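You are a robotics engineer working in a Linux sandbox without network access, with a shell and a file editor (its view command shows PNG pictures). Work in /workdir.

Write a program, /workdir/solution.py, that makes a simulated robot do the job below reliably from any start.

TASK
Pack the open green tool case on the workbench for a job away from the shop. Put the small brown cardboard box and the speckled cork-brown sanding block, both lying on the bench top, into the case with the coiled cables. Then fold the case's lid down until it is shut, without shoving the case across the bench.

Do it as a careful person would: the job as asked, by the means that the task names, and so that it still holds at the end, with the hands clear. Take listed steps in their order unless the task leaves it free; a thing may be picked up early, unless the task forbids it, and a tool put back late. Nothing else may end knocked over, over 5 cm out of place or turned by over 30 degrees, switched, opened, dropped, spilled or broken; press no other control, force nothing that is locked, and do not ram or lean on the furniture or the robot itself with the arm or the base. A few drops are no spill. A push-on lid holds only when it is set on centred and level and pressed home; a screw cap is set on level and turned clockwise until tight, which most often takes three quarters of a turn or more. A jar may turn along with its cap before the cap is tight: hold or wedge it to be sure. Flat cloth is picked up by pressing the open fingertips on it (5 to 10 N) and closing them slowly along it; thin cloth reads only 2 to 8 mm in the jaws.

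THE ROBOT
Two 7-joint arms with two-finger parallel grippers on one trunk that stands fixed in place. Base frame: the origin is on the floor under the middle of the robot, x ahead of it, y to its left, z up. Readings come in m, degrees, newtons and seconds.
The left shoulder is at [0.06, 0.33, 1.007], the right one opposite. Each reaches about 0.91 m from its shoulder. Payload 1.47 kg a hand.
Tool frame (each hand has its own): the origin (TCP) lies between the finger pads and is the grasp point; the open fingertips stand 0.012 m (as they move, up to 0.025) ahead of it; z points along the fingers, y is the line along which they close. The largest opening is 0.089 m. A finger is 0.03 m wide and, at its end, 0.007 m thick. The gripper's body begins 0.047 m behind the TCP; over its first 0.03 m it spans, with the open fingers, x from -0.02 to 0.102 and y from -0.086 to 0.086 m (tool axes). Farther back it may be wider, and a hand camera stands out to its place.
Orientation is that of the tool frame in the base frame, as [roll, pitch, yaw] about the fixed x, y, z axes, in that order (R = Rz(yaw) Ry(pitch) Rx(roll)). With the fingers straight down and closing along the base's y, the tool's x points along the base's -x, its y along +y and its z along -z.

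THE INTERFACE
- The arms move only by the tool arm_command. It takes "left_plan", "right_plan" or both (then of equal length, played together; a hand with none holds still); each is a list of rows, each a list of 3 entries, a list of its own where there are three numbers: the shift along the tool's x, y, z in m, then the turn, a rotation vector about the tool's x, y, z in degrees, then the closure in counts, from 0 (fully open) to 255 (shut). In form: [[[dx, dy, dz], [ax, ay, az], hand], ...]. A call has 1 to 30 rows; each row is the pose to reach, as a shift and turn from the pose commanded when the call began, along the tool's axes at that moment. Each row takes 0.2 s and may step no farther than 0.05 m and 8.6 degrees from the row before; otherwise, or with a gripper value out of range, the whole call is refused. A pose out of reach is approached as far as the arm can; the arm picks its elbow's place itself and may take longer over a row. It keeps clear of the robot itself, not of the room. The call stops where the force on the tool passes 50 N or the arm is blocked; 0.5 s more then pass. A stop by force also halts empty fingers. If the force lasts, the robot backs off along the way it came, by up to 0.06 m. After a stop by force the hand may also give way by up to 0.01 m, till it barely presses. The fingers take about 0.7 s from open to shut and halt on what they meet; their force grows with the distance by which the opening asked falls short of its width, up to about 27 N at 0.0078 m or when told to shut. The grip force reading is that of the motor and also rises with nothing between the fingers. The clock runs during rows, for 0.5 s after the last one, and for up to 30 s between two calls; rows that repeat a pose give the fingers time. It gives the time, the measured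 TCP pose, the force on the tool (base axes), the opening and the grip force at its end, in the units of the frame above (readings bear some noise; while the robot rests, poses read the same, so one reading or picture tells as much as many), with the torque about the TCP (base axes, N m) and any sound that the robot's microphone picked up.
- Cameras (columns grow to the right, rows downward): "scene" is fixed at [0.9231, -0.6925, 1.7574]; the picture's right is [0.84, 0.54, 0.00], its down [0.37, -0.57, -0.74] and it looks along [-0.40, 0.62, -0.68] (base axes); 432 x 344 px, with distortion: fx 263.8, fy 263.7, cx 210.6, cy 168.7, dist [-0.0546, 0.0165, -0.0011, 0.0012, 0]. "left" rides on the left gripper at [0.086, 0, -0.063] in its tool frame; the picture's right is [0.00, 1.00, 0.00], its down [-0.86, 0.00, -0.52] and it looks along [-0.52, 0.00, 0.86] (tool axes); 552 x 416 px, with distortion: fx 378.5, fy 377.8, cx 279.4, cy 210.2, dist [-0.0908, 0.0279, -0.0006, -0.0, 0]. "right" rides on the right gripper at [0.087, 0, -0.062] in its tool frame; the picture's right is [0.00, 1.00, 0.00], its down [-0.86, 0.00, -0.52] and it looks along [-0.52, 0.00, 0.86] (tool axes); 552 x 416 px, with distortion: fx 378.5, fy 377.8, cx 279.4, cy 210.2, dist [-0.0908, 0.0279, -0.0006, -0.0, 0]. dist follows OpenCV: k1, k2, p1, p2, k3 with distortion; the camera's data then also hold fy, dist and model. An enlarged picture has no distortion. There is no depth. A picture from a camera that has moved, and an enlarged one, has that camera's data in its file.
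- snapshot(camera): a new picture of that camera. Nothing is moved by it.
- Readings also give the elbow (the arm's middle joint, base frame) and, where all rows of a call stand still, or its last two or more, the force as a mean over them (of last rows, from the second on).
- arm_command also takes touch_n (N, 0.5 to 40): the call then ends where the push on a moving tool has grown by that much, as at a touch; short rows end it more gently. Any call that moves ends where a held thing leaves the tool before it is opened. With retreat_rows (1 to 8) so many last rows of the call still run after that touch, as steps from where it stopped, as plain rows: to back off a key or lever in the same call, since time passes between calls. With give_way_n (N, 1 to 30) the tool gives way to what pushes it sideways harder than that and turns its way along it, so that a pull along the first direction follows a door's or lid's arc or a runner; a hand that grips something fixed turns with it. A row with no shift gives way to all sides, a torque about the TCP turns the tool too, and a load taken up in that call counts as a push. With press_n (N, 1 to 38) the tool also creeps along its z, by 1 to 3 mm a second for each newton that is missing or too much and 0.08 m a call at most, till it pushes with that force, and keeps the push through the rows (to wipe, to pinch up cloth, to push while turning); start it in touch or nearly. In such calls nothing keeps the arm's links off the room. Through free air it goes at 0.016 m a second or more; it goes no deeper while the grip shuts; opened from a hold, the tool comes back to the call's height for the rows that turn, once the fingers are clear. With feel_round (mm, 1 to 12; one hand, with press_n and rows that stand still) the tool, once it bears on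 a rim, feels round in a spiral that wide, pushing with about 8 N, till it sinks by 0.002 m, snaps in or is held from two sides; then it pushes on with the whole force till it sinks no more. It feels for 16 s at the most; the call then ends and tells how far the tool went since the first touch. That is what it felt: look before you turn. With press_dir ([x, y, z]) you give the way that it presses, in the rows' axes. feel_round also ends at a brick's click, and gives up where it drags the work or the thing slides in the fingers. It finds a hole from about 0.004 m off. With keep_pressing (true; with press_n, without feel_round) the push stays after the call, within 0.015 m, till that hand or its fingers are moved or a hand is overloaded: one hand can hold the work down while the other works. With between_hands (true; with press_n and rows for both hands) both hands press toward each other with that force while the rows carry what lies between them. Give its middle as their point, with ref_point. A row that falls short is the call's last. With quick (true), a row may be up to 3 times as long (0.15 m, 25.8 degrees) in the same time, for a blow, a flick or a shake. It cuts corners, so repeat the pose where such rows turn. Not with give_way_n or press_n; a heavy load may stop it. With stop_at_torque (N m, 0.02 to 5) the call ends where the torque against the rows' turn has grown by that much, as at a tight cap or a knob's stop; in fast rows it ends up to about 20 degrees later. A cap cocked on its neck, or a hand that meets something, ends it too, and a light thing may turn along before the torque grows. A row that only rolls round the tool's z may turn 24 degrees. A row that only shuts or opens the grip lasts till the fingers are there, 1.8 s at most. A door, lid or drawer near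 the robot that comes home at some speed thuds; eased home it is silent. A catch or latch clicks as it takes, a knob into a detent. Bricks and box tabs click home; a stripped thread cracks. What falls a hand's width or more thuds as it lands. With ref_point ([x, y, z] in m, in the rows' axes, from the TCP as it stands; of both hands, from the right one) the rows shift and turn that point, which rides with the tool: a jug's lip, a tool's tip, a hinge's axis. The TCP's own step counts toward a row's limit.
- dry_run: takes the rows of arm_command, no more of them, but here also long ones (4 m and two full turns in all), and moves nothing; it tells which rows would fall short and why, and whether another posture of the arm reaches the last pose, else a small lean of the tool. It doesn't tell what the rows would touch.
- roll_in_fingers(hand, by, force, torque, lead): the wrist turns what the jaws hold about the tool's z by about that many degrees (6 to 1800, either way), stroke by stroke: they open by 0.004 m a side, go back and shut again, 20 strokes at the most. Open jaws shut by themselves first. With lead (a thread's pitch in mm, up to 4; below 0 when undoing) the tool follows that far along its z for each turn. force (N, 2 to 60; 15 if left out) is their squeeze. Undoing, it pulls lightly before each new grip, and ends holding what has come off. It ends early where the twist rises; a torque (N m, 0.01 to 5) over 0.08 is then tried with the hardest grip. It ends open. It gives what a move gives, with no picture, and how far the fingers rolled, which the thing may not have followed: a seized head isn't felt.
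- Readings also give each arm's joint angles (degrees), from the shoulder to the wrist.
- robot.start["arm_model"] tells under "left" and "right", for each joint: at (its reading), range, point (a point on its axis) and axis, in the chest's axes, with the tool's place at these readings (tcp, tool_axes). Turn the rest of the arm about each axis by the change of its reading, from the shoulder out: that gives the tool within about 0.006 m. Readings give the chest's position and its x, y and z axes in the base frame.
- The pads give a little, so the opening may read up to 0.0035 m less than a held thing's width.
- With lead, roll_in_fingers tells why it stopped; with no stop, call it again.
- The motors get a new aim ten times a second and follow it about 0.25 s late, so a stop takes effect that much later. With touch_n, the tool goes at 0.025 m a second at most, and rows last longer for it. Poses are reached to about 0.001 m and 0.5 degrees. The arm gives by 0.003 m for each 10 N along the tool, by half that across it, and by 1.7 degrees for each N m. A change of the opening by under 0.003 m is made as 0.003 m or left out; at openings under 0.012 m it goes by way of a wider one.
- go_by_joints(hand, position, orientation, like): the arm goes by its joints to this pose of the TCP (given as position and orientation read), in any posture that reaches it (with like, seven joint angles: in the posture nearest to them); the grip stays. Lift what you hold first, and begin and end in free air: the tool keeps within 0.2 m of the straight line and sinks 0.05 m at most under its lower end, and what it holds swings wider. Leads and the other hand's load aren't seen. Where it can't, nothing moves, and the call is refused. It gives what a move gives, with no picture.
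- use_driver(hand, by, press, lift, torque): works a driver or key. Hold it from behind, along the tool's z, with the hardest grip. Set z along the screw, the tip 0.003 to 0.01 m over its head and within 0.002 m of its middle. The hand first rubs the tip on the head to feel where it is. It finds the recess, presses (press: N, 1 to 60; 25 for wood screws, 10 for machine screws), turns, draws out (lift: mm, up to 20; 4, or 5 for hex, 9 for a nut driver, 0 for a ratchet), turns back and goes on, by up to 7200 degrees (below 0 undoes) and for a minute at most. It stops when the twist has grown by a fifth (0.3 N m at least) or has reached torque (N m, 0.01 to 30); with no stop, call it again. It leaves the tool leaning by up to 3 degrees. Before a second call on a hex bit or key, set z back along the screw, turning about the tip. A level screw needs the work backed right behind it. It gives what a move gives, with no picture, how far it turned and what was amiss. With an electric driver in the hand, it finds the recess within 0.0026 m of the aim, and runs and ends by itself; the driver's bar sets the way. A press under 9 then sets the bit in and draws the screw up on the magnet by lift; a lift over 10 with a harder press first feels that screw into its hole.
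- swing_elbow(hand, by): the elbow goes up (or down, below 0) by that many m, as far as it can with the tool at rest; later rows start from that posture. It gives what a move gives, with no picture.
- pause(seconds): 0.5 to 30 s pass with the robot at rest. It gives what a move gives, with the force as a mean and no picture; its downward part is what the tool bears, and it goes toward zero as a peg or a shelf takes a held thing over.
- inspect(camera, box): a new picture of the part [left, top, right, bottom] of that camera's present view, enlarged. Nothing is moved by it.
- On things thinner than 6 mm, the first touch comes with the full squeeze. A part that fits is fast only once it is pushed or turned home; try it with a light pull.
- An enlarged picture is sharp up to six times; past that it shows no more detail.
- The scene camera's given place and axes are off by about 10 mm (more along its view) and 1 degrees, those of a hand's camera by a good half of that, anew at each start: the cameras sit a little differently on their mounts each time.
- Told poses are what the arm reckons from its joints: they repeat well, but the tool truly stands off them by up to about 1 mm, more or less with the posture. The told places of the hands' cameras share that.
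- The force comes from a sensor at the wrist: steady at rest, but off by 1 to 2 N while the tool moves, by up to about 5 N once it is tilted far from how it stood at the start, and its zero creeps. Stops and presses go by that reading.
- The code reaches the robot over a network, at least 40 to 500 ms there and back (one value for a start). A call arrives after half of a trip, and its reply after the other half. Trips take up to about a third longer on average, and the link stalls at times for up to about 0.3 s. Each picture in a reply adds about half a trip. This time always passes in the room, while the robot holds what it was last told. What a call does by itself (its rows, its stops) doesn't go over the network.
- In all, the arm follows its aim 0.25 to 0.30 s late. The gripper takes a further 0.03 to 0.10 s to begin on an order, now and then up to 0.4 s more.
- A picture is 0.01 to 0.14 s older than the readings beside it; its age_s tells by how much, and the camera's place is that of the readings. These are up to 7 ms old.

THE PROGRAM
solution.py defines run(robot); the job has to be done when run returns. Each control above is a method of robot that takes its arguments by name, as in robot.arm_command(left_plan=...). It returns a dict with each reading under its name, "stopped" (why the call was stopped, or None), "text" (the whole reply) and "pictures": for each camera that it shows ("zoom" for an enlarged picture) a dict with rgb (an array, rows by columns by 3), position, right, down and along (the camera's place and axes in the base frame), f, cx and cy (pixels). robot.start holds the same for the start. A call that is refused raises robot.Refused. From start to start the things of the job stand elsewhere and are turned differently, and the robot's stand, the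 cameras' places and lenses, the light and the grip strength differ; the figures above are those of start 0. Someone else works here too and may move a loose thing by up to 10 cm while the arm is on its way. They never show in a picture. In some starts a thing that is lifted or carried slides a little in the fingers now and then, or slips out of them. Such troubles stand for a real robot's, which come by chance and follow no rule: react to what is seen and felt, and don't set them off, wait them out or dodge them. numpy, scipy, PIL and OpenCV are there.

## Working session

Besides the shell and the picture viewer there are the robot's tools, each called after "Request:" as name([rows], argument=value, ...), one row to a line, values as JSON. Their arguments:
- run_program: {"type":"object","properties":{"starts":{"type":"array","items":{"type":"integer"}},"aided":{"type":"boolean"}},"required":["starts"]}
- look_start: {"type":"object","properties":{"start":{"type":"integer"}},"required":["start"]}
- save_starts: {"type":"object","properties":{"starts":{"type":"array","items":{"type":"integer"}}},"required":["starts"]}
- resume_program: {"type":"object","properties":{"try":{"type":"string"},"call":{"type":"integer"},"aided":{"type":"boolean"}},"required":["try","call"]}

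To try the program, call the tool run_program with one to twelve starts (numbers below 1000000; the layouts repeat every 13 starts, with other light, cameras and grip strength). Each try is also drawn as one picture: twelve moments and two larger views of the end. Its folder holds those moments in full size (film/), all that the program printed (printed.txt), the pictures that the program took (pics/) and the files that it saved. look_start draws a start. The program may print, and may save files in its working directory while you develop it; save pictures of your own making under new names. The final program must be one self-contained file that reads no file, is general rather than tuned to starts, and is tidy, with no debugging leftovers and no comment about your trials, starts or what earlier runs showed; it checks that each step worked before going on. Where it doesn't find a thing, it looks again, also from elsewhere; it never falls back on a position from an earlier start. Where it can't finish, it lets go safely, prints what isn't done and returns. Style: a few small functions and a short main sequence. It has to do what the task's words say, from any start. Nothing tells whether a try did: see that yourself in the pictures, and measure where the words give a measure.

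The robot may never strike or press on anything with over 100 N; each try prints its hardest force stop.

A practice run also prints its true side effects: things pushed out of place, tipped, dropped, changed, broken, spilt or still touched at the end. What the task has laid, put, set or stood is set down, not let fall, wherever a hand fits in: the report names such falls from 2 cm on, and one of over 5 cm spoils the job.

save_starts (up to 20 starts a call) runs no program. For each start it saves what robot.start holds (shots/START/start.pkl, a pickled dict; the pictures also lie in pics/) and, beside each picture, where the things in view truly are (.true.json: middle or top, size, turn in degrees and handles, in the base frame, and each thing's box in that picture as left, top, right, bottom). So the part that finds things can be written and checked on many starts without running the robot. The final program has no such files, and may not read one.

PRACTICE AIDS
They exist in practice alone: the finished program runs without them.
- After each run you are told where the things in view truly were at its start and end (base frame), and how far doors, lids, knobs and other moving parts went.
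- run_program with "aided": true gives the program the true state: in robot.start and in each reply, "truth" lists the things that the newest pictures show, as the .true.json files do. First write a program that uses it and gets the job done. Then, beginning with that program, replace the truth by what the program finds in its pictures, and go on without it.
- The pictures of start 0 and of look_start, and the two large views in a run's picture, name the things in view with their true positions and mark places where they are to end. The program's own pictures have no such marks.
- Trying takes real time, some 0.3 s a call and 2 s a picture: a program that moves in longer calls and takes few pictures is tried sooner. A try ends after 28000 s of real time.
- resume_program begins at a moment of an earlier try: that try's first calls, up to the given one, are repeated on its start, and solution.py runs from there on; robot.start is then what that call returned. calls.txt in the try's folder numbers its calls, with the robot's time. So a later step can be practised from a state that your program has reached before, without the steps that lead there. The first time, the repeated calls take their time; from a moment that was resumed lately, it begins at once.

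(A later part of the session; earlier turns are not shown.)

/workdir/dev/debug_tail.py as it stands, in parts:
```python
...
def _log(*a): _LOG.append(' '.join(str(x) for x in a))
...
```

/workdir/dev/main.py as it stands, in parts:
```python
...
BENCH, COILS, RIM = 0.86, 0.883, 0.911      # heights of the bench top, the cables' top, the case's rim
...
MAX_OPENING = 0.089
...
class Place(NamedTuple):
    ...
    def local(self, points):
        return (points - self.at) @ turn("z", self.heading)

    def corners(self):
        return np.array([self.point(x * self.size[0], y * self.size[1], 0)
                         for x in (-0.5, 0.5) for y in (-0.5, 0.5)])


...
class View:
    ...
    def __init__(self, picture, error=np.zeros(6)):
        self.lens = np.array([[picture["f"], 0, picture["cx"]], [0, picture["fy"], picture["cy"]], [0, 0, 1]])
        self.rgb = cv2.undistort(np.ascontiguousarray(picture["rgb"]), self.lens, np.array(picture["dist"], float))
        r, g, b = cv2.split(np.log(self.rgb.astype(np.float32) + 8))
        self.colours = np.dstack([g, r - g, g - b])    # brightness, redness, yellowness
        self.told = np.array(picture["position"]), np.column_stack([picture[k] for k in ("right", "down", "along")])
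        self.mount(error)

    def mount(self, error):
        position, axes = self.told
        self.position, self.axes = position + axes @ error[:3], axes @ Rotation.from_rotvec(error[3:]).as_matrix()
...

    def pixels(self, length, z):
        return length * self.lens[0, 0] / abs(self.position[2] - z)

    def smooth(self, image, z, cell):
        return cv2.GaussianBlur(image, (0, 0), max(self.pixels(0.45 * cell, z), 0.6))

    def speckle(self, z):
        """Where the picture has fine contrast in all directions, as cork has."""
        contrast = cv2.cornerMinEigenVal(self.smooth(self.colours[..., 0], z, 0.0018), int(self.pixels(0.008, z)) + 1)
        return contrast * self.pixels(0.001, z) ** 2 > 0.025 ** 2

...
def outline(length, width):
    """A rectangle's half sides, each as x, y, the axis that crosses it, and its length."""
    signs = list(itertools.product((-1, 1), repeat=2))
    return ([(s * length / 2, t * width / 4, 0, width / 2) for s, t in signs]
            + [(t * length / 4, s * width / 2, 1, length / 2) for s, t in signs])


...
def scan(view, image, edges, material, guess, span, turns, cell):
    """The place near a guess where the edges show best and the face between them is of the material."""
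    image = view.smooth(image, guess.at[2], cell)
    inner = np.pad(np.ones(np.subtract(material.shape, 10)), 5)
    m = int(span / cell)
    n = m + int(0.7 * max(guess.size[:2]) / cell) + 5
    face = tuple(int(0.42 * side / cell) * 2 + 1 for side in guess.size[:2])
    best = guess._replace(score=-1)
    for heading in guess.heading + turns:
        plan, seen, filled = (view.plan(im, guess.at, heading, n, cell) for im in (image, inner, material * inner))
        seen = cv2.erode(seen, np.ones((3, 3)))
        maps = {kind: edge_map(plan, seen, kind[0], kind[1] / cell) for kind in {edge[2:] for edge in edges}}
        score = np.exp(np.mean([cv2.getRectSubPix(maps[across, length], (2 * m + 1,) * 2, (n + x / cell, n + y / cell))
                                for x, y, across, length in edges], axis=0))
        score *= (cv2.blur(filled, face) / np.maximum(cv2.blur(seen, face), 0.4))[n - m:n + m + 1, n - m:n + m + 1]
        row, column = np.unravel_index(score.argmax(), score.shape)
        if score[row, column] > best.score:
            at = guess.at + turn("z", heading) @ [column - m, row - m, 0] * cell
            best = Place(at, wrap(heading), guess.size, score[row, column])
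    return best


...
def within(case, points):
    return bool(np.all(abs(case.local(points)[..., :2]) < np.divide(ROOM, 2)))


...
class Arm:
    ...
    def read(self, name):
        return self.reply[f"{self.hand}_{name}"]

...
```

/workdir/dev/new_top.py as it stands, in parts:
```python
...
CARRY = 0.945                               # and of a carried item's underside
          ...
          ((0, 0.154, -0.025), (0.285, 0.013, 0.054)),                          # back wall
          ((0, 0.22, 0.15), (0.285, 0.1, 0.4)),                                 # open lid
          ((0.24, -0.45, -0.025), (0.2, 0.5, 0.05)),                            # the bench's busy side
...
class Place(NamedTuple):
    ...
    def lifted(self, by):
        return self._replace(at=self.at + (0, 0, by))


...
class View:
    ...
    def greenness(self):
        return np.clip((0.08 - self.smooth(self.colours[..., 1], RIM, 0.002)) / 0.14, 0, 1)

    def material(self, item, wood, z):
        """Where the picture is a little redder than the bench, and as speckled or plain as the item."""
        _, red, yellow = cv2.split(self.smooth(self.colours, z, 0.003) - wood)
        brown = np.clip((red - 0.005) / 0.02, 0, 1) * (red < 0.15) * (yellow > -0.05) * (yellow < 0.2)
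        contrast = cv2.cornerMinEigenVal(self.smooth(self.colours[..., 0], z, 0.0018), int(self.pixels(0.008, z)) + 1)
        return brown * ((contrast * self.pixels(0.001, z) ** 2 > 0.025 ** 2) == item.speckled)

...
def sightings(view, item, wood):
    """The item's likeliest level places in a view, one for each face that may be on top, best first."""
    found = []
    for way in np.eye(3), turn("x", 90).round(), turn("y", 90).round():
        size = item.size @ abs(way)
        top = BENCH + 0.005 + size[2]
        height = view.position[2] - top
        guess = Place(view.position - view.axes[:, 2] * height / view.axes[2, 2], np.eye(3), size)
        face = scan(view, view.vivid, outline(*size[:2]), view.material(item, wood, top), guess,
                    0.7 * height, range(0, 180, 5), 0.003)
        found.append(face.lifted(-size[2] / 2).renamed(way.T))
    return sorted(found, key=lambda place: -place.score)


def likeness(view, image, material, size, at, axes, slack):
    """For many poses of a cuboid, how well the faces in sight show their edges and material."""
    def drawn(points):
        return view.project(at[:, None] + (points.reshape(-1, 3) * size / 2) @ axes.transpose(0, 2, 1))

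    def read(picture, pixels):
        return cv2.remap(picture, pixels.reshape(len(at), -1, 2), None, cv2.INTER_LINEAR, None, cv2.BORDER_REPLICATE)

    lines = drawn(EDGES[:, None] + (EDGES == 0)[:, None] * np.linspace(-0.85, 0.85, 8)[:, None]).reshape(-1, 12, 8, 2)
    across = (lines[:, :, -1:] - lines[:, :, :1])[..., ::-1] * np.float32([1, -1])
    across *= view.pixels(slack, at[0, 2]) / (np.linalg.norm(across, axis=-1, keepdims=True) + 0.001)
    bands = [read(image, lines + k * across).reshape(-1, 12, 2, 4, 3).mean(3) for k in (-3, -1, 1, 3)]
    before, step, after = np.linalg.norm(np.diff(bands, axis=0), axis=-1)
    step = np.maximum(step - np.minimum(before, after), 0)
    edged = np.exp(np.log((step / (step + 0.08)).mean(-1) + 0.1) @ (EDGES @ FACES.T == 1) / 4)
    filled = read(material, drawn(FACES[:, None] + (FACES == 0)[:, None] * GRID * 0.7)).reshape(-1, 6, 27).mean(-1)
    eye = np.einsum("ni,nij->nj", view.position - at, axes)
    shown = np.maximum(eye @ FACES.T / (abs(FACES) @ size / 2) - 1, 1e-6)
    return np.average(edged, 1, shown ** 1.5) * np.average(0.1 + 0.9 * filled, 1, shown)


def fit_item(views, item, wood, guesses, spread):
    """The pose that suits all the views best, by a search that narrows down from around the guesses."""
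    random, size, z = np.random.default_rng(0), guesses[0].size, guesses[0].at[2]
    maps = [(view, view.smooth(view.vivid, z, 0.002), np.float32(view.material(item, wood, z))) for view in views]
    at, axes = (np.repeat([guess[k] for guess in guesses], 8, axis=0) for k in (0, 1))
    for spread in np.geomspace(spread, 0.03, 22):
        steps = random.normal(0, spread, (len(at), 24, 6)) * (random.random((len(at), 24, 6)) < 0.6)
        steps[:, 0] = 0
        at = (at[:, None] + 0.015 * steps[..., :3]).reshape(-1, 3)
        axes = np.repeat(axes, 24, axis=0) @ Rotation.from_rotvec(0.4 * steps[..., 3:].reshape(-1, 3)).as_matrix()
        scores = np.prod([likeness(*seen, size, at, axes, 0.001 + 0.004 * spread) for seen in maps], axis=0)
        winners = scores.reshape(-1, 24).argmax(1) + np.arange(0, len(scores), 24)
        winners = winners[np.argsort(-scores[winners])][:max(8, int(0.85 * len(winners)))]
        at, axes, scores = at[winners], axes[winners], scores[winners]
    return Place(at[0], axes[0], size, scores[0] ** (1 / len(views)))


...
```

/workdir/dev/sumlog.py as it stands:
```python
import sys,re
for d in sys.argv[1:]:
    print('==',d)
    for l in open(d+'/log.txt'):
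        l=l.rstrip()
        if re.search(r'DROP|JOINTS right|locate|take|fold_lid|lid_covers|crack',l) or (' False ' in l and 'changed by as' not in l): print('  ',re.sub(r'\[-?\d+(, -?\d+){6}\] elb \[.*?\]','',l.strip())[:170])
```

View /workdir/pics/m6.png

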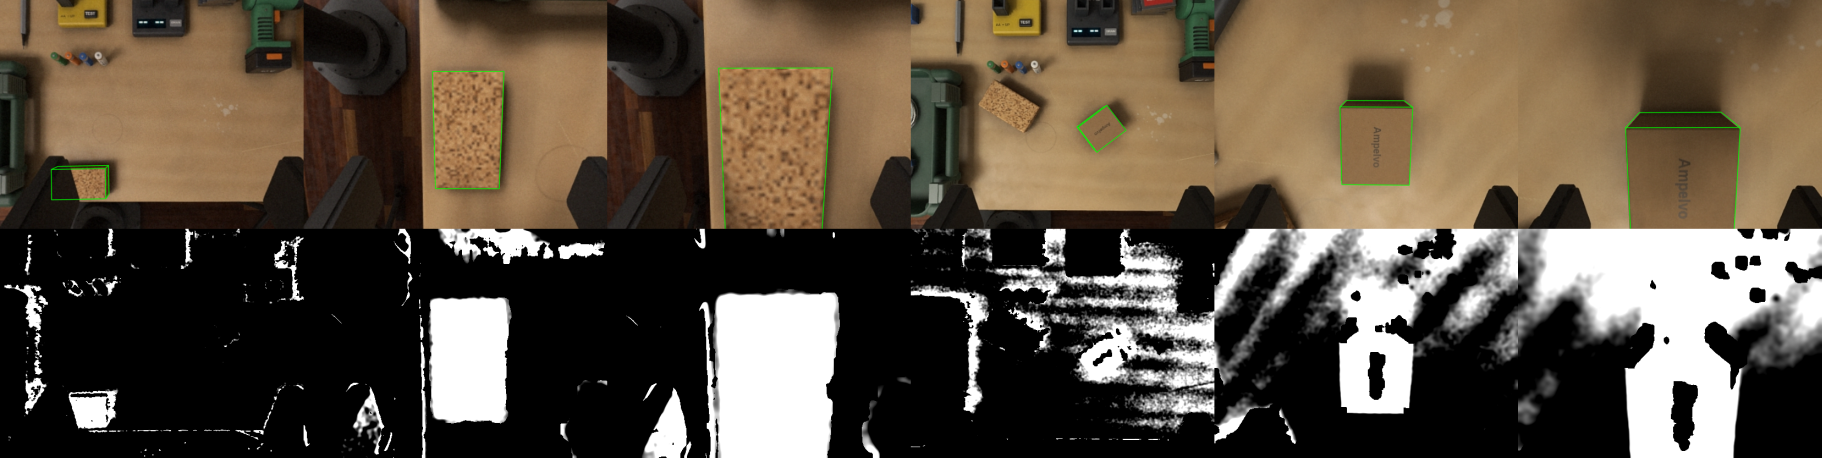

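```bash
cd /workdir && python - <<'E'
s=open('dev/main.py').read()
def rep(a,b,n=1):
    global s
    assert s.count(a)>=1,a
    s=s.replace(a,b)
rep('''        self.mount(error)

    def mount''','''        self.mount(error)
        self.scale = picture["f"] / max((COILS - self.position[2]) / self.axes[2, 2], 0.1)    # pixels a metre

    def mount''')
rep('''    def pixels(self, length, z):
        return length * self.lens[0, 0] / abs(self.position[2] - z)

    def smooth(self, image, z, cell):
        return cv2.GaussianBlur(image, (0, 0), max(self.pixels(0.45 * cell, z), 0.6))
''','''    def smooth(self, image, cell):
        return cv2.GaussianBlur(image, (0, 0), max(0.45 * cell * self.scale, 0.6))
''')
rep("self.smooth(self.colours[..., 1], RIM, 0.002)","self.smooth(self.colours[..., 1], 0.002)")
rep("def material(self, item, wood, z)","def material(self, item, wood)")
rep("self.smooth(self.colours, z, 0.003)","self.smooth(self.colours, 0.003)")
rep("self.smooth(self.colours[..., 0], z, 0.0018), int(self.pixels(0.008, z)) + 1)","self.smooth(self.colours[..., 0], 0.0018), int(0.008 * self.scale) + 1)")
rep("return brown * ((contrast * self.pixels(0.001, z) ** 2 > 0.025 ** 2) == item.speckled)","return np.float32(brown * ((contrast > (25 / self.scale) ** 2) == item.speckled))")
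rep("view.smooth(image, guess.at[2], cell)","view.smooth(image, cell)")
rep('''    found = []
    for way in np.eye''','''    found, material = [], view.material(item, wood)
    for way in np.eye''')
rep('''        top = BENCH + 0.005 + size[2]
        height = view.position[2] - top
''','''        height = view.position[2] - (BENCH + 0.005 + size[2])
''')
rep('''outline(*size[:2]), view.material(item, wood, top), guess,
                    0.7 * height,''','''outline(*size[:2]), material, guess, 0.7 * height,''')
rep("view.pixels(slack, at[0, 2])","slack * view.scale")
rep("random, size, z = np.random.default_rng(0), guesses[0].size, guesses[0].at[2]","random, size = np.random.default_rng(0), guesses[0].size")
rep("view.smooth(view.vivid, z, 0.002), np.float32(view.material(item, wood, z)))","view.smooth(view.vivid, 0.002), view.material(item, wood))")
rep("((0, 0.22, 0.15), (0.285, 0.1, 0.4)),  ","((0, 0.24, 0.15), (0.285, 0.1, 0.4)),  ")
rep("np.linspace(-0.02, 0.102, 7), np.linspace(-0.086, 0.086, 9), [-0.047]","np.linspace(-0.02, 0.11, 7), np.linspace(-0.086, 0.086, 9), [-0.043]")
rep('''across[1])), 0, 90))]''','''across[1])), -80, 180))]''')
rep('''    if within(case, target.at):
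        stations += [(0, max(y, -0.27), 90), (-0.015, -0.1, 90)]
    stations = [] if within(case, held.at) else [level(case, *station, CARRY, held.size) for station in stations]
    return [held.lifted(0.05), *stations, target.lifted(CARRY - target.corners()[:, 2].min())]
''','''    if within(case, target.at) and not within(case, held.at):
        stations += [(0, max(y, -0.27), 90), (-0.015, -0.1, 90)]
    stations = [level(case, *station, CARRY, held.size) for station in stations]
    return [held.lifted(0.05), *stations, target.lifted(CARRY - target.corners()[:, 2].min())]
''')
open('dev/main.py','w').write(s)
E
cat > dev/drop_tail.py <<'E'


# ---- test harness: the first carry of each item opens the fingers in motion at a random point
_carry = carry
_dropped = set()
_RANGE = (-0.25, -0.08)
class _Proxy:
    def __init__(self, arm, case, y): self.arm, self.robot, self.case, self.y, self.done = arm, arm.robot, case, y, False
    def __getattr__(self, name): return getattr(self.robot, name)
    def arm_command(self, right_plan, **o):
        p, R = self.arm.pose
        ks = [k for k, row in enumerate(right_plan) if self.case.local(p + R @ row[0])[1] >= self.y]
        if self.done or not ks or o: return self.robot.arm_command(right_plan=right_plan, **o)
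        self.done, k = True, ks[0]
        wide = round(255 * (1 - (self.arm.gripped + 0.006) / MAX_OPENING))
        rows = right_plan[:k] + [[r[0], r[1], wide] for r in right_plan[k:k + 3]]
        _log('DROP at', self.case.local(p + R @ right_plan[k][0]).round(3))
        return dict(self.robot.arm_command(right_plan=rows), stopped='test drop', right_grip_force=0)
def carry(arm, case, held, lean, target):
    key = max(held.size) > 0.1
    if key not in _dropped:
        _dropped.add(key)
        arm.robot = _Proxy(arm, case, np.random.default_rng(int(abs(arm.camera_error[0]) * 1e9) + key + _SEED).uniform(*_RANGE))
    try: return _carry(arm, case, held, lean, target)
    finally:
        if isinstance(arm.robot, _Proxy): arm.robot = arm.robot.robot
_SEED = 0
E
cat dev/main.py dev/debug_tail.py dev/drop_tail.py > solution.py; M=main python dev/ts.py drops | cut -c1-70 | awk '{printf "%s | ", $0; if (NR%2==0) print ""}'
```

```text
Traceback (most recent call last):
  File "/workdir/dev/ts.py", line 37, in <module>
    p=both([views[1],partner(views,t)],item,wood,g); t2=time.time(); res[name]=tuple(p)
  File "/workdir/dev/ts.py", line 20, in both
    a,b=fit_item(views,item,wood,g,0.25),fit_item(views,item,wood,also_leaning(g),1.0)
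                                                                  ^^^^^^^^^^^^
NameError: name 'also_leaning' is not defined
```

Request:
run_program(starts=[0,2,4], aided=true)

```text
start 0: the program ran to its end; ended at 439 s after 219 calls; force stops 0; side effects: carton tipped; picture: runs/015_start0/film.png
truly, at the start (base frame, m): cardboard box middle [0.691, -0.45, 0.882], turned -171.0 degrees; small tool case top [0.64, 0.085, 0.868], turned 0.0 degrees; sanding block middle [0.581, -0.283, 0.875], turned -175.0 degrees; small tool case lid middle [0.64, 0.316, 1.071], turned to 105.0 degrees (shut 0.0, open 105.0)
truly, at the end (base frame, m): cardboard box middle [0.626, -0.481, 0.882], turned 92.0 degrees; small tool case top [0.64, 0.085, 0.868], turned 0.0 degrees; sanding block middle [0.581, -0.285, 0.875], turned -177.0 degrees; small tool case lid middle [0.64, 0.316, 1.071], turned to 105.0 degrees (shut 0.0, open 105.0)
truly, parts that move: small tool case lid turns from 0 (shut) to 105 (open) degrees: 105 at the start, 105 to 105 on the way, 105 at the end; small tool case left latch slides from 0 (shut) to 23 (open) mm: 23 at the start, 23 to 23 on the way, 23 at the end; small tool case right latch slides from 0 (shut) to 23 (open) mm: 23 at the start, 23 to 23 on the way, 23 at the end; battery tester test key slides from 0 (shut) to 3 (open) mm: -0 at the start, -0 to -0 on the way, -0 at the end; battery charger drain key slides from 0 (shut) to 3 (open) mm: -0 at the start, -0 to -0 on the way, -0 at the end; bench drawer marked drivers slides from 0 (shut) to 464 (open) mm: 0 at the start, 0 to 0 on the way, 0 at the end; cordless driver trigger slides from 0 (shut) to 8 (open) mm: -0 at the start, -0 to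 -0 on the way, -0 at the end; wood screw slides from 0 (shut) to 15 (open) mm: 0 at the start, 0 to 0 on the way, 0 at the end
I can't get the cardboard box into the case. Not done: pack the cardboard box, pack the sanding block, shut the lid.

start 2: the program ran to its end; ended at 358 s after 177 calls; force stops 0; side effects: none; picture: runs/015_start2/film.png
truly, at the start (base frame, m): cardboard box middle [0.592, -0.301, 0.882], turned 80.0 degrees; small tool case top [0.69, 0.085, 0.868], turned 0.0 degrees; sanding block middle [0.721, -0.21, 0.875], turned 27.0 degrees; small tool case lid middle [0.69, 0.316, 1.071], turned to 105.0 degrees (shut 0.0, open 105.0)
truly, at the end (base frame, m): cardboard box middle [0.638, 0.139, 0.905], turned 45.0 degrees; small tool case top [0.691, 0.083, 0.868], turned 0.0 degrees; sanding block middle [0.692, 0.022, 0.898], turned 0.0 degrees; small tool case lid middle [0.691, 0.073, 0.942], turned to -0.0 degrees (shut 0.0, open 105.0)
truly, parts that move: small tool case lid turns from 0 (shut) to 105 (open) degrees: 105 at the start, -0 to 105 on the way, -0 at the end; small tool case left latch slides from 0 (shut) to 23 (open) mm: 23 at the start, 23 to 23 on the way, 23 at the end; small tool case right latch slides from 0 (shut) to 23 (open) mm: 23 at the start, 23 to 23 on the way, 23 at the end; battery tester test key slides from 0 (shut) to 3 (open) mm: -0 at the start, -0 to -0 on the way, -0 at the end; battery charger drain key slides from 0 (shut) to 3 (open) mm: -0 at the start, -0 to -0 on the way, -0 at the end; bench drawer marked drivers slides from 0 (shut) to 464 (open) mm: 0 at the start, 0 to 0 on the way, 0 at the end; hot air gun trigger slides from 0 (shut) to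 9 (open) mm: -0 at the start, -0 to -0 on the way, -0 at the end
I can't get the lid all the way down. Not done: shut the lid.

start 4: the program ran to its end; ended at 312 s after 132 calls; force stops 0; side effects: none; picture: runs/015_start4/film.png
truly, at the start (base frame, m): cardboard box middle [0.574, -0.186, 0.882], turned 29.0 degrees; small tool case top [0.64, 0.085, 0.868], turned 0.0 degrees; sanding block middle [0.63, -0.474, 0.875], turned 33.0 degrees; small tool case lid middle [0.64, 0.316, 1.071], turned to 105.0 degrees (shut 0.0, open 105.0)
truly, at the end (base frame, m): cardboard box middle [0.584, 0.143, 0.905], turned 45.0 degrees; small tool case top [0.639, 0.083, 0.868], turned 0.0 degrees; sanding block middle [0.64, 0.023, 0.898], turned 0.0 degrees; small tool case lid middle [0.639, 0.073, 0.942], turned to -0.0 degrees (shut 0.0, open 105.0)
truly, parts that move: small tool case lid turns from 0 (shut) to 105 (open) degrees: 105 at the start, -0 to 105 on the way, -0 at the end; small tool case left latch slides from 0 (shut) to 23 (open) mm: 23 at the start, 23 to 23 on the way, 23 at the end; small tool case right latch slides from 0 (shut) to 23 (open) mm: 23 at the start, 23 to 23 on the way, 23 at the end; battery tester test key slides from 0 (shut) to 3 (open) mm: -0 at the start, -0 to -0 on the way, -0 at the end; battery charger drain key slides from 0 (shut) to 3 (open) mm: -0 at the start, -0 to -0 on the way, -0 at the end; cordless driver trigger slides from 0 (shut) to 8 (open) mm: -0 at the start, -0 to -0 on the way, -0 at the end; bench drawer marked drivers slides from 0 (shut) to 464 (open) mm: 0 at the start, 0 to 0 on the way, 0 at the end; hot air gun trigger slides from 0 (shut) to 9 (open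) mm: -0 at the start, -0 to -0 on the way, -0 at the end
Both things are in the case and its lid is shut.
```

```bash
cd /workdir && python dev/sumlog.py runs/015_start0 runs/015_start2 runs/015_start4; grep -B4 -A1 "fold_lid" runs/015_start2/log.txt | cut -c1-200
```

```text
== runs/015_start0
   locate ['block'] [0.581,-0.284,0.876] h3 z[-0.0,0.0,1.0] [108,60,28] s0.75
   locate ['box'] [0.692,-0.448,0.883] h8 z[0.0,-0.0,1.0] [70,60,45] s0.67
   locate ['box'] [0.691,-0.449,0.883] h9 z[-0.0,-0.0,1.0] [70,60,45] s0.66
   choose_grip ['box'] [0.691,-0.449,0.883] h9 z[-0.0,-0.0,1.0] [70,60,45] s0.66 lean 20 -> [0.585,0.142,0.906]
   DROP at [-0.009 -0.173  0.071]
   62.4 right [0.585,0.142,0.982] dz -0.0002 err 0.1897 str 0.580 False test drop [19,26,1,81,19,65,-76] elb [0.23,-0.27,1.25] [-0.2,-0.6,0.0] 0.066 0
   carry [] False
   locate ['box'] [0.636,-0.212,0.883] h100 z[0.0,0.0,1.0] [70,60,45] s0.62
   shows_print [] False
   choose_grip ['box'] [0.636,-0.212,0.883] h100 z[0.0,0.0,1.0] [70,60,45] s0.62 lean 20 -> [0.615,-0.488,0.882]
   locate ['box'] [0.615,-0.487,0.883] h89 z[0.0,-0.0,1.0] [70,60,45] s0.76
   shows_print [] False
   choose_grip ['box'] [0.615,-0.487,0.883] h89 z[-0.01,-1.0,-0.0] [45,60,70] s0.76 lean -25 -> [0.614,-0.488,0.895]
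   125.7 right [0.614,-0.551,0.906] dz 0.0598 err 0.0598 str 0.647 False None [-50,78,59,21,4,118,-103] elb [0.28,-0.53,1.04] [0.2,0.4,-0.3] 0.0759 0.1
   take ['box'] False
   126.5 right [0.612,-0.595,1.026] dz -0.0611 err 0.0757 str 0.688 False None [-50,78,59,21,4,118,-103] elb [0.28,-0.53,1.04] [0.3,0.4,-0.1] 0.0759 0.0
   134.3 JOINTS right [-3.1,-24.6,-8.5,107.5,1.0,72.4,-11.7] [0.4798,-0.4195,1.2198] None
   locate ['box'] [0.617,-0.484,0.883] h89 z[-0.0,-0.0,1.0] [70,60,45] s0.79
   shows_print [] False
   choose_grip ['box'] [0.617,-0.484,0.883] h-1 z[-1.0,0.01,-0.0] [45,70,60] s0.79 lean -25 -> [0.612,-0.488,0.89]
   162.2 right [0.612,-0.488,0.99] dz -0.0034 err 0.0184 str 0.520 False None [-5,55,-25,31,14,115,-19] elb [0.32,-0.38,1.13] [-0.2,-0.1,-0.7] 0.0693 10.
   carry [] False
   locate ['box'] [0.616,-0.484,0.883] h91 z[0.0,-0.0,1.0] [70,60,45] s0.74
   shows_print [] False
   choose_grip ['box'] [0.616,-0.484,0.883] h1 z[-1.0,-0.01,0.0] [45,70,60] s0.74 lean -25 -> [0.614,-0.488,0.89]
   203.6 right [0.614,-0.488,0.99] dz -0.0035 err 0.0184 str 0.522 False None [-12,55,-2,28,-3,115,-15] elb [0.32,-0.39,1.13] [0.0,-0.2,-1.2] 0.0693 9.7
   carry [] False
   locate ['box'] [0.617,-0.483,0.883] h90 z[0.0,-0.0,1.0] [70,60,45] s0.74
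   shows_print [] False
   choose_grip ['box'] [0.617,-0.483,0.883] h0 z[-1.0,-0.0,0.0] [45,70,60] s0.74 lean -25 -> [0.618,-0.487,0.89]
   245.3 right [0.618,-0.487,0.99] dz -0.0032 err 0.0174 str 0.525 False None [-13,57,3,24,-7,117,-14] elb [0.33,-0.39,1.12] [0.0,0.0,-0.1] 0.0693 9.7
   carry [] False
   locate ['box'] [0.617,-0.483,0.883] h90 z[0.0,-0.0,1.0] [70,60,45] s0.75
   shows_print [] False
   choose_grip ['box'] [0.617,-0.483,0.883] h0 z[-1.0,-0.01,0.0] [45,70,60] s0.75 lean -25 -> [0.614,-0.487,0.89]
   287.0 right [0.614,-0.487,0.99] dz -0.0031 err 0.0190 str 0.522 False None [-14,55,4,28,-8,115,-13] elb [0.32,-0.39,1.13] [-0.2,0.2,-0.5] 0.0693 10.8
   carry [] False
   locate ['box'] [0.623,-0.482,0.883] h91 z[0.0,-0.0,1.0] [70,60,45] s0.75
   shows_print [] False
   choose_grip ['box'] [0.623,-0.482,0.883] h1 z[-1.0,-0.02,0.0] [45,70,60] s0.75 lean -25 -> [0.611,-0.488,0.89]
   327.6 right [0.611,-0.488,0.99] dz -0.0029 err 0.0178 str 0.520 False None [-14,56,6,27,-10,117,-13] elb [0.32,-0.39,1.13] [0.0,0.0,-0.6] 0.0693 9.9
   carry [] False
   locate ['box'] [0.623,-0.482,0.883] h92 z[0.0,-0.0,1.0] [70,60,45] s0.74
   shows_print [] False
   choose_grip ['box'] [0.623,-0.482,0.883] h2 z[-1.0,-0.03,0.0] [45,70,60] s0.74 lean -25 -> [0.614,-0.488,0.89]
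   369.0 right [0.614,-0.488,0.99] dz -0.0028 err 0.0187 str 0.522 False None [-14,54,6,30,-10,115,-14] elb [0.32,-0.39,1.13] [0.1,-0.4,-0.9] 0.0693 9.9
   carry [] False
   locate ['box'] [0.624,-0.481,0.883] h92 z[0.0,-0.0,1.0] [70,60,45] s0.72
   shows_print [] False
   choose_grip ['box'] [0.624,-0.481,0.883] h2 z[-1.0,-0.03,0.0] [45,70,60] s0.72 lean -25 -> [0.615,-0.487,0.89]
   411.0 right [0.615,-0.487,0.99] dz -0.0027 err 0.0198 str 0.523 False None [-15,55,11,29,-14,115,-12] elb [0.32,-0.39,1.13] [-0.1,-0.2,-0.3] 0.0693 9.
   carry [] False
   locate ['box'] [0.625,-0.481,0.883] h92 z[0.0,-0.0,1.0] [70,60,45] s0.74
== runs/015_start2
   locate ['block'] [0.721,-0.21,0.875] h27 z[-0.0,0.0,1.0] [108,60,28] s0.75
   locate ['box'] [0.591,-0.3,0.883] h80 z[0.0,-0.0,1.0] [70,60,45] s0.73
   locate ['box'] [0.591,-0.3,0.883] h80 z[-0.0,-0.0,1.0] [70,60,45] s0.72
   choose_grip ['box'] [0.591,-0.3,0.883] h80 z[-0.0,-0.0,1.0] [70,60,45] s0.72 lean 20 -> [0.635,0.144,0.906]
   DROP at [-0.004 -0.221  0.071]
   64.0 right [0.635,0.144,0.982] dz -0.0013 err 0.2372 str 0.617 False test drop [28,37,-21,66,33,76,-86] elb [0.26,-0.24,1.21] [0.2,-0.2,0.0] 0.066 0
   carry [] False
   locate ['box'] [0.691,-0.144,0.895] h109 z[0.32,-0.95,0.0] [70,60,45] s0.80
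   shows_print [] False
   choose_grip ['box'] [0.691,-0.144,0.895] h-71 z[0.0,0.0,1.0] [45,60,70] s0.80 lean 20 -> [0.671,-0.365,0.895]
   locate ['box'] [0.671,-0.366,0.895] h-91 z[0.01,1.0,0.0] [70,60,45] s0.74
   shows_print [] True
   choose_grip ['box'] [0.671,-0.366,0.895] h-91 z[-0.01,-1.0,-0.0] [70,60,45] s0.74 lean 55 -> [0.635,0.145,0.906]
   146.0 right [0.635,0.145,0.982] dz -0.0013 err 0.3564 str 0.504 False None [-9,67,7,26,-131,-76,95] elb [0.35,-0.37,1.07] [-0.6,0.2,-0.2] 0.0592 8.6
   149.2 right [0.671,-0.381,0.98] dz -0.0008 err 0.0947 str 0.592 False None [-9,64,-8,24,-132,-82,172] elb [0.34,-0.39,1.09] [-0.5,0.1,-0.4] 0.0592 7.8
   150.4 right [0.671,-0.381,0.925] dz 0.0490 err 0.1009 str 0.578 False None [-7,66,-28,22,-114,-86,176] elb [0.34,-0.39,1.08] [-0.4,0.3,-0.4] 0.0592 8.
   carry [] False
   153.1 right [0.66,-0.322,1.053] dz -0.0405 err 0.0406 str 0.518 False None [-8,63,-37,22,-106,-92,175] elb [0.33,-0.4,1.1] [-0.5,0.1,0.3] 0.076 0.1
   161.5 JOINTS right [-2.4,-24.6,-9.3,107.5,1.3,72.2,-11.8] [0.4803,-0.42,1.2207] None
   locate ['box'] [0.617,-0.27,0.891] h27 z[0.04,-0.24,0.97] [70,60,45] s0.68
   shows_print [] True
   choose_grip ['box'] [0.617,-0.27,0.891] h27 z[0.04,-0.24,0.97] [70,60,45] s0.68 lean 20 -> [0.635,0.145,0.906]
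   locate ['box'] [0.638,0.143,0.904] h46 z[-0.0,-0.0,1.0] [70,60,45] s0.67
   locate ['block'] [0.723,-0.21,0.874] h27 z[-0.0,0.0,1.0] [108,60,28] s0.74
   choose_grip ['block'] [0.723,-0.21,0.874] h27 z[-0.0,0.0,1.0] [108,60,28] s0.74 lean 20 -> [0.69,0.025,0.897]
   DROP at [-0.013 -0.124  0.063]
   225.2 right [0.69,0.025,0.974] dz -0.0006 err 0.0391 str 0.604 False test drop [16,38,8,66,13,66,-64] elb [0.27,-0.26,1.2] [-0.7,-0.2,-0.2] 0.066 0
   carry [] False
   locate ['block'] [0.681,-0.047,0.915] h-88 z[0.04,0.62,0.78] [108,60,28] s0.86
   choose_grip ['block'] [0.681,-0.047,0.915] h92 z[0.04,0.62,0.78] [108,60,28] s0.86 lean 65 -> [0.67,-0.245,0.874]
   locate ['block'] [0.669,-0.246,0.874] h89 z[-0.0,0.0,1.0] [108,60,28] s0.82
   choose_grip ['block'] [0.669,-0.246,0.874] h89 z[-0.0,0.0,1.0] [108,60,28] s0.82 lean 20 -> [0.691,0.023,0.897]
   locate ['block'] [0.691,0.023,0.897] h1 z[0.0,-0.0,1.0] [108,60,28] s0.96
   locate ['box'] [0.637,0.141,0.903] h45 z[0.0,-0.0,1.0] [70,60,45] s0.73
   locate ['block'] [0.691,0.022,0.897] h1 z[-0.0,-0.0,1.0] [108,60,28] s0.96
   342.8 left [0.563,-0.089,0.993] dz 0.0306 err 0.0317  False None [175,-61,-90,65,-58,91,-26] elb [0.32,0.3,1.15] [-0.9,-1.6,-1.5] 0.03 27.3
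   344.9 left [0.564,-0.071,1.113] dz -0.0805 err 0.0808  False None [175,-60,-89,63,-57,92,-26] elb [0.32,0.3,1.15] [0.4,0.4,0.0] 0.0456 0.1
   fold_lid [] False
== runs/015_start4
   locate ['block'] [0.629,-0.474,0.875] h34 z[0.0,-0.0,1.0] [108,60,28] s0.74
   locate ['box'] [0.574,-0.185,0.883] h28 z[-0.0,-0.0,1.0] [70,60,45] s0.68
   locate ['box'] [0.574,-0.185,0.883] h28 z[-0.0,-0.0,1.0] [70,60,45] s0.68
   choose_grip ['box'] [0.574,-0.185,0.883] h28 z[-0.0,-0.0,1.0] [70,60,45] s0.68 lean 20 -> [0.585,0.145,0.906]
   DROP at [-0.011 -0.149  0.071]
   80.2 right [0.585,0.145,0.982] dz -0.0004 err 0.1659 str 0.581 False test drop [14,28,11,80,14,64,-71] elb [0.24,-0.27,1.24] [0.5,-0.5,0.5] 0.0655 0
   carry [] False
   locate ['box'] [0.628,-0.082,0.902] h172 z[0.04,-0.94,0.35] [70,60,45] s0.52
   shows_print [] False
   choose_grip ['box'] [0.628,-0.082,0.902] h2 z[0.05,0.35,0.94] [70,45,60] s0.52 lean 60 -> [0.62,-0.245,0.89]
   take ['box'] False
   locate ['box'] [0.632,-0.088,0.935] h90 z[-0.0,-0.0,1.0] [70,60,45] s0.83
   shows_print [] True
   choose_grip ['box'] [0.632,-0.088,0.935] h90 z[-0.0,-0.0,1.0] [70,60,45] s0.83 lean 20 -> [0.585,0.145,0.906]
   locate ['box'] [0.585,0.148,0.904] h45 z[0.0,-0.0,1.0] [70,60,45] s0.78
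   locate ['block'] [0.63,-0.474,0.876] h32 z[-0.0,0.0,1.0] [108,60,28] s0.74
   choose_grip ['block'] [0.63,-0.474,0.876] h32 z[-0.0,0.0,1.0] [108,60,28] s0.74 lean 20 -> [0.64,0.025,0.897]
   DROP at [-0.013 -0.094  0.063]
   191.7 right [0.64,0.025,0.974] dz -0.0021 err 0.0297 str 0.565 False test drop [38,24,-14,89,22,52,-47] elb [0.2,-0.24,1.25] [0.2,0.6,0.1] 0.066 0
   carry [] False
   locate ['block'] [0.635,-0.008,0.915] h74 z[0.06,0.25,0.97] [108,60,28] s0.94
   choose_grip ['block'] [0.635,-0.008,0.915] h74 z[0.06,0.25,0.97] [108,60,28] s0.94 lean 20 -> [0.639,0.025,0.897]
   locate ['block'] [0.641,0.025,0.899] h0 z[0.0,-0.0,1.0] [108,60,28] s0.96
   locate ['box'] [0.585,0.146,0.906] h45 z[0.0,-0.0,1.0] [70,60,45] s0.79
   locate ['block'] [0.641,0.025,0.899] h-0 z[-0.0,0.0,1.0] [108,60,28] s0.95
335.2 left [0.565, 0.373, 1.231] dz 0.0000 err 0.0005  True None [99, -47, -106, 88, 57, 95, -99] elb [0.15, 0.55, 1.19] [-1.3, 1.2, -0.2] 0.03 27.4 
342.8 left [0.563, -0.089, 0.993] dz 0.0306 err 0.0317  False None [175, -61, -90, 65, -58, 91, -26] elb [0.32, 0.3, 1.15] [-0.9, -1.6, -1.5] 0.03 27.3 
344.1 left [0.563, -0.081, 1.024] dz 0.0000 err 0.0006  True None [175, -61, -90, 64, -58, 91, -26] elb [0.32, 0.3, 1.15] [0.2, 0.0, 0.0] 0.0456 0.0 thud
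344.9 left [0.564, -0.071, 1.113] dz -0.0805 err 0.0808  False None [175, -60, -89, 63, -57, 92, -26] elb [0.32, 0.3, 1.15] [0.4, 0.4, 0.0] 0.0456 0.1 
    fold_lid [] False
350.3 left [0.22, 0.53, 1.31] dz -0.0025 err 0.0029  True None [93, -56, -14, 64, -52, 165, -55] elb [0.09, 0.55, 1.21] [0.3, 0.3, 0.2] 0.0888 0.0 
```

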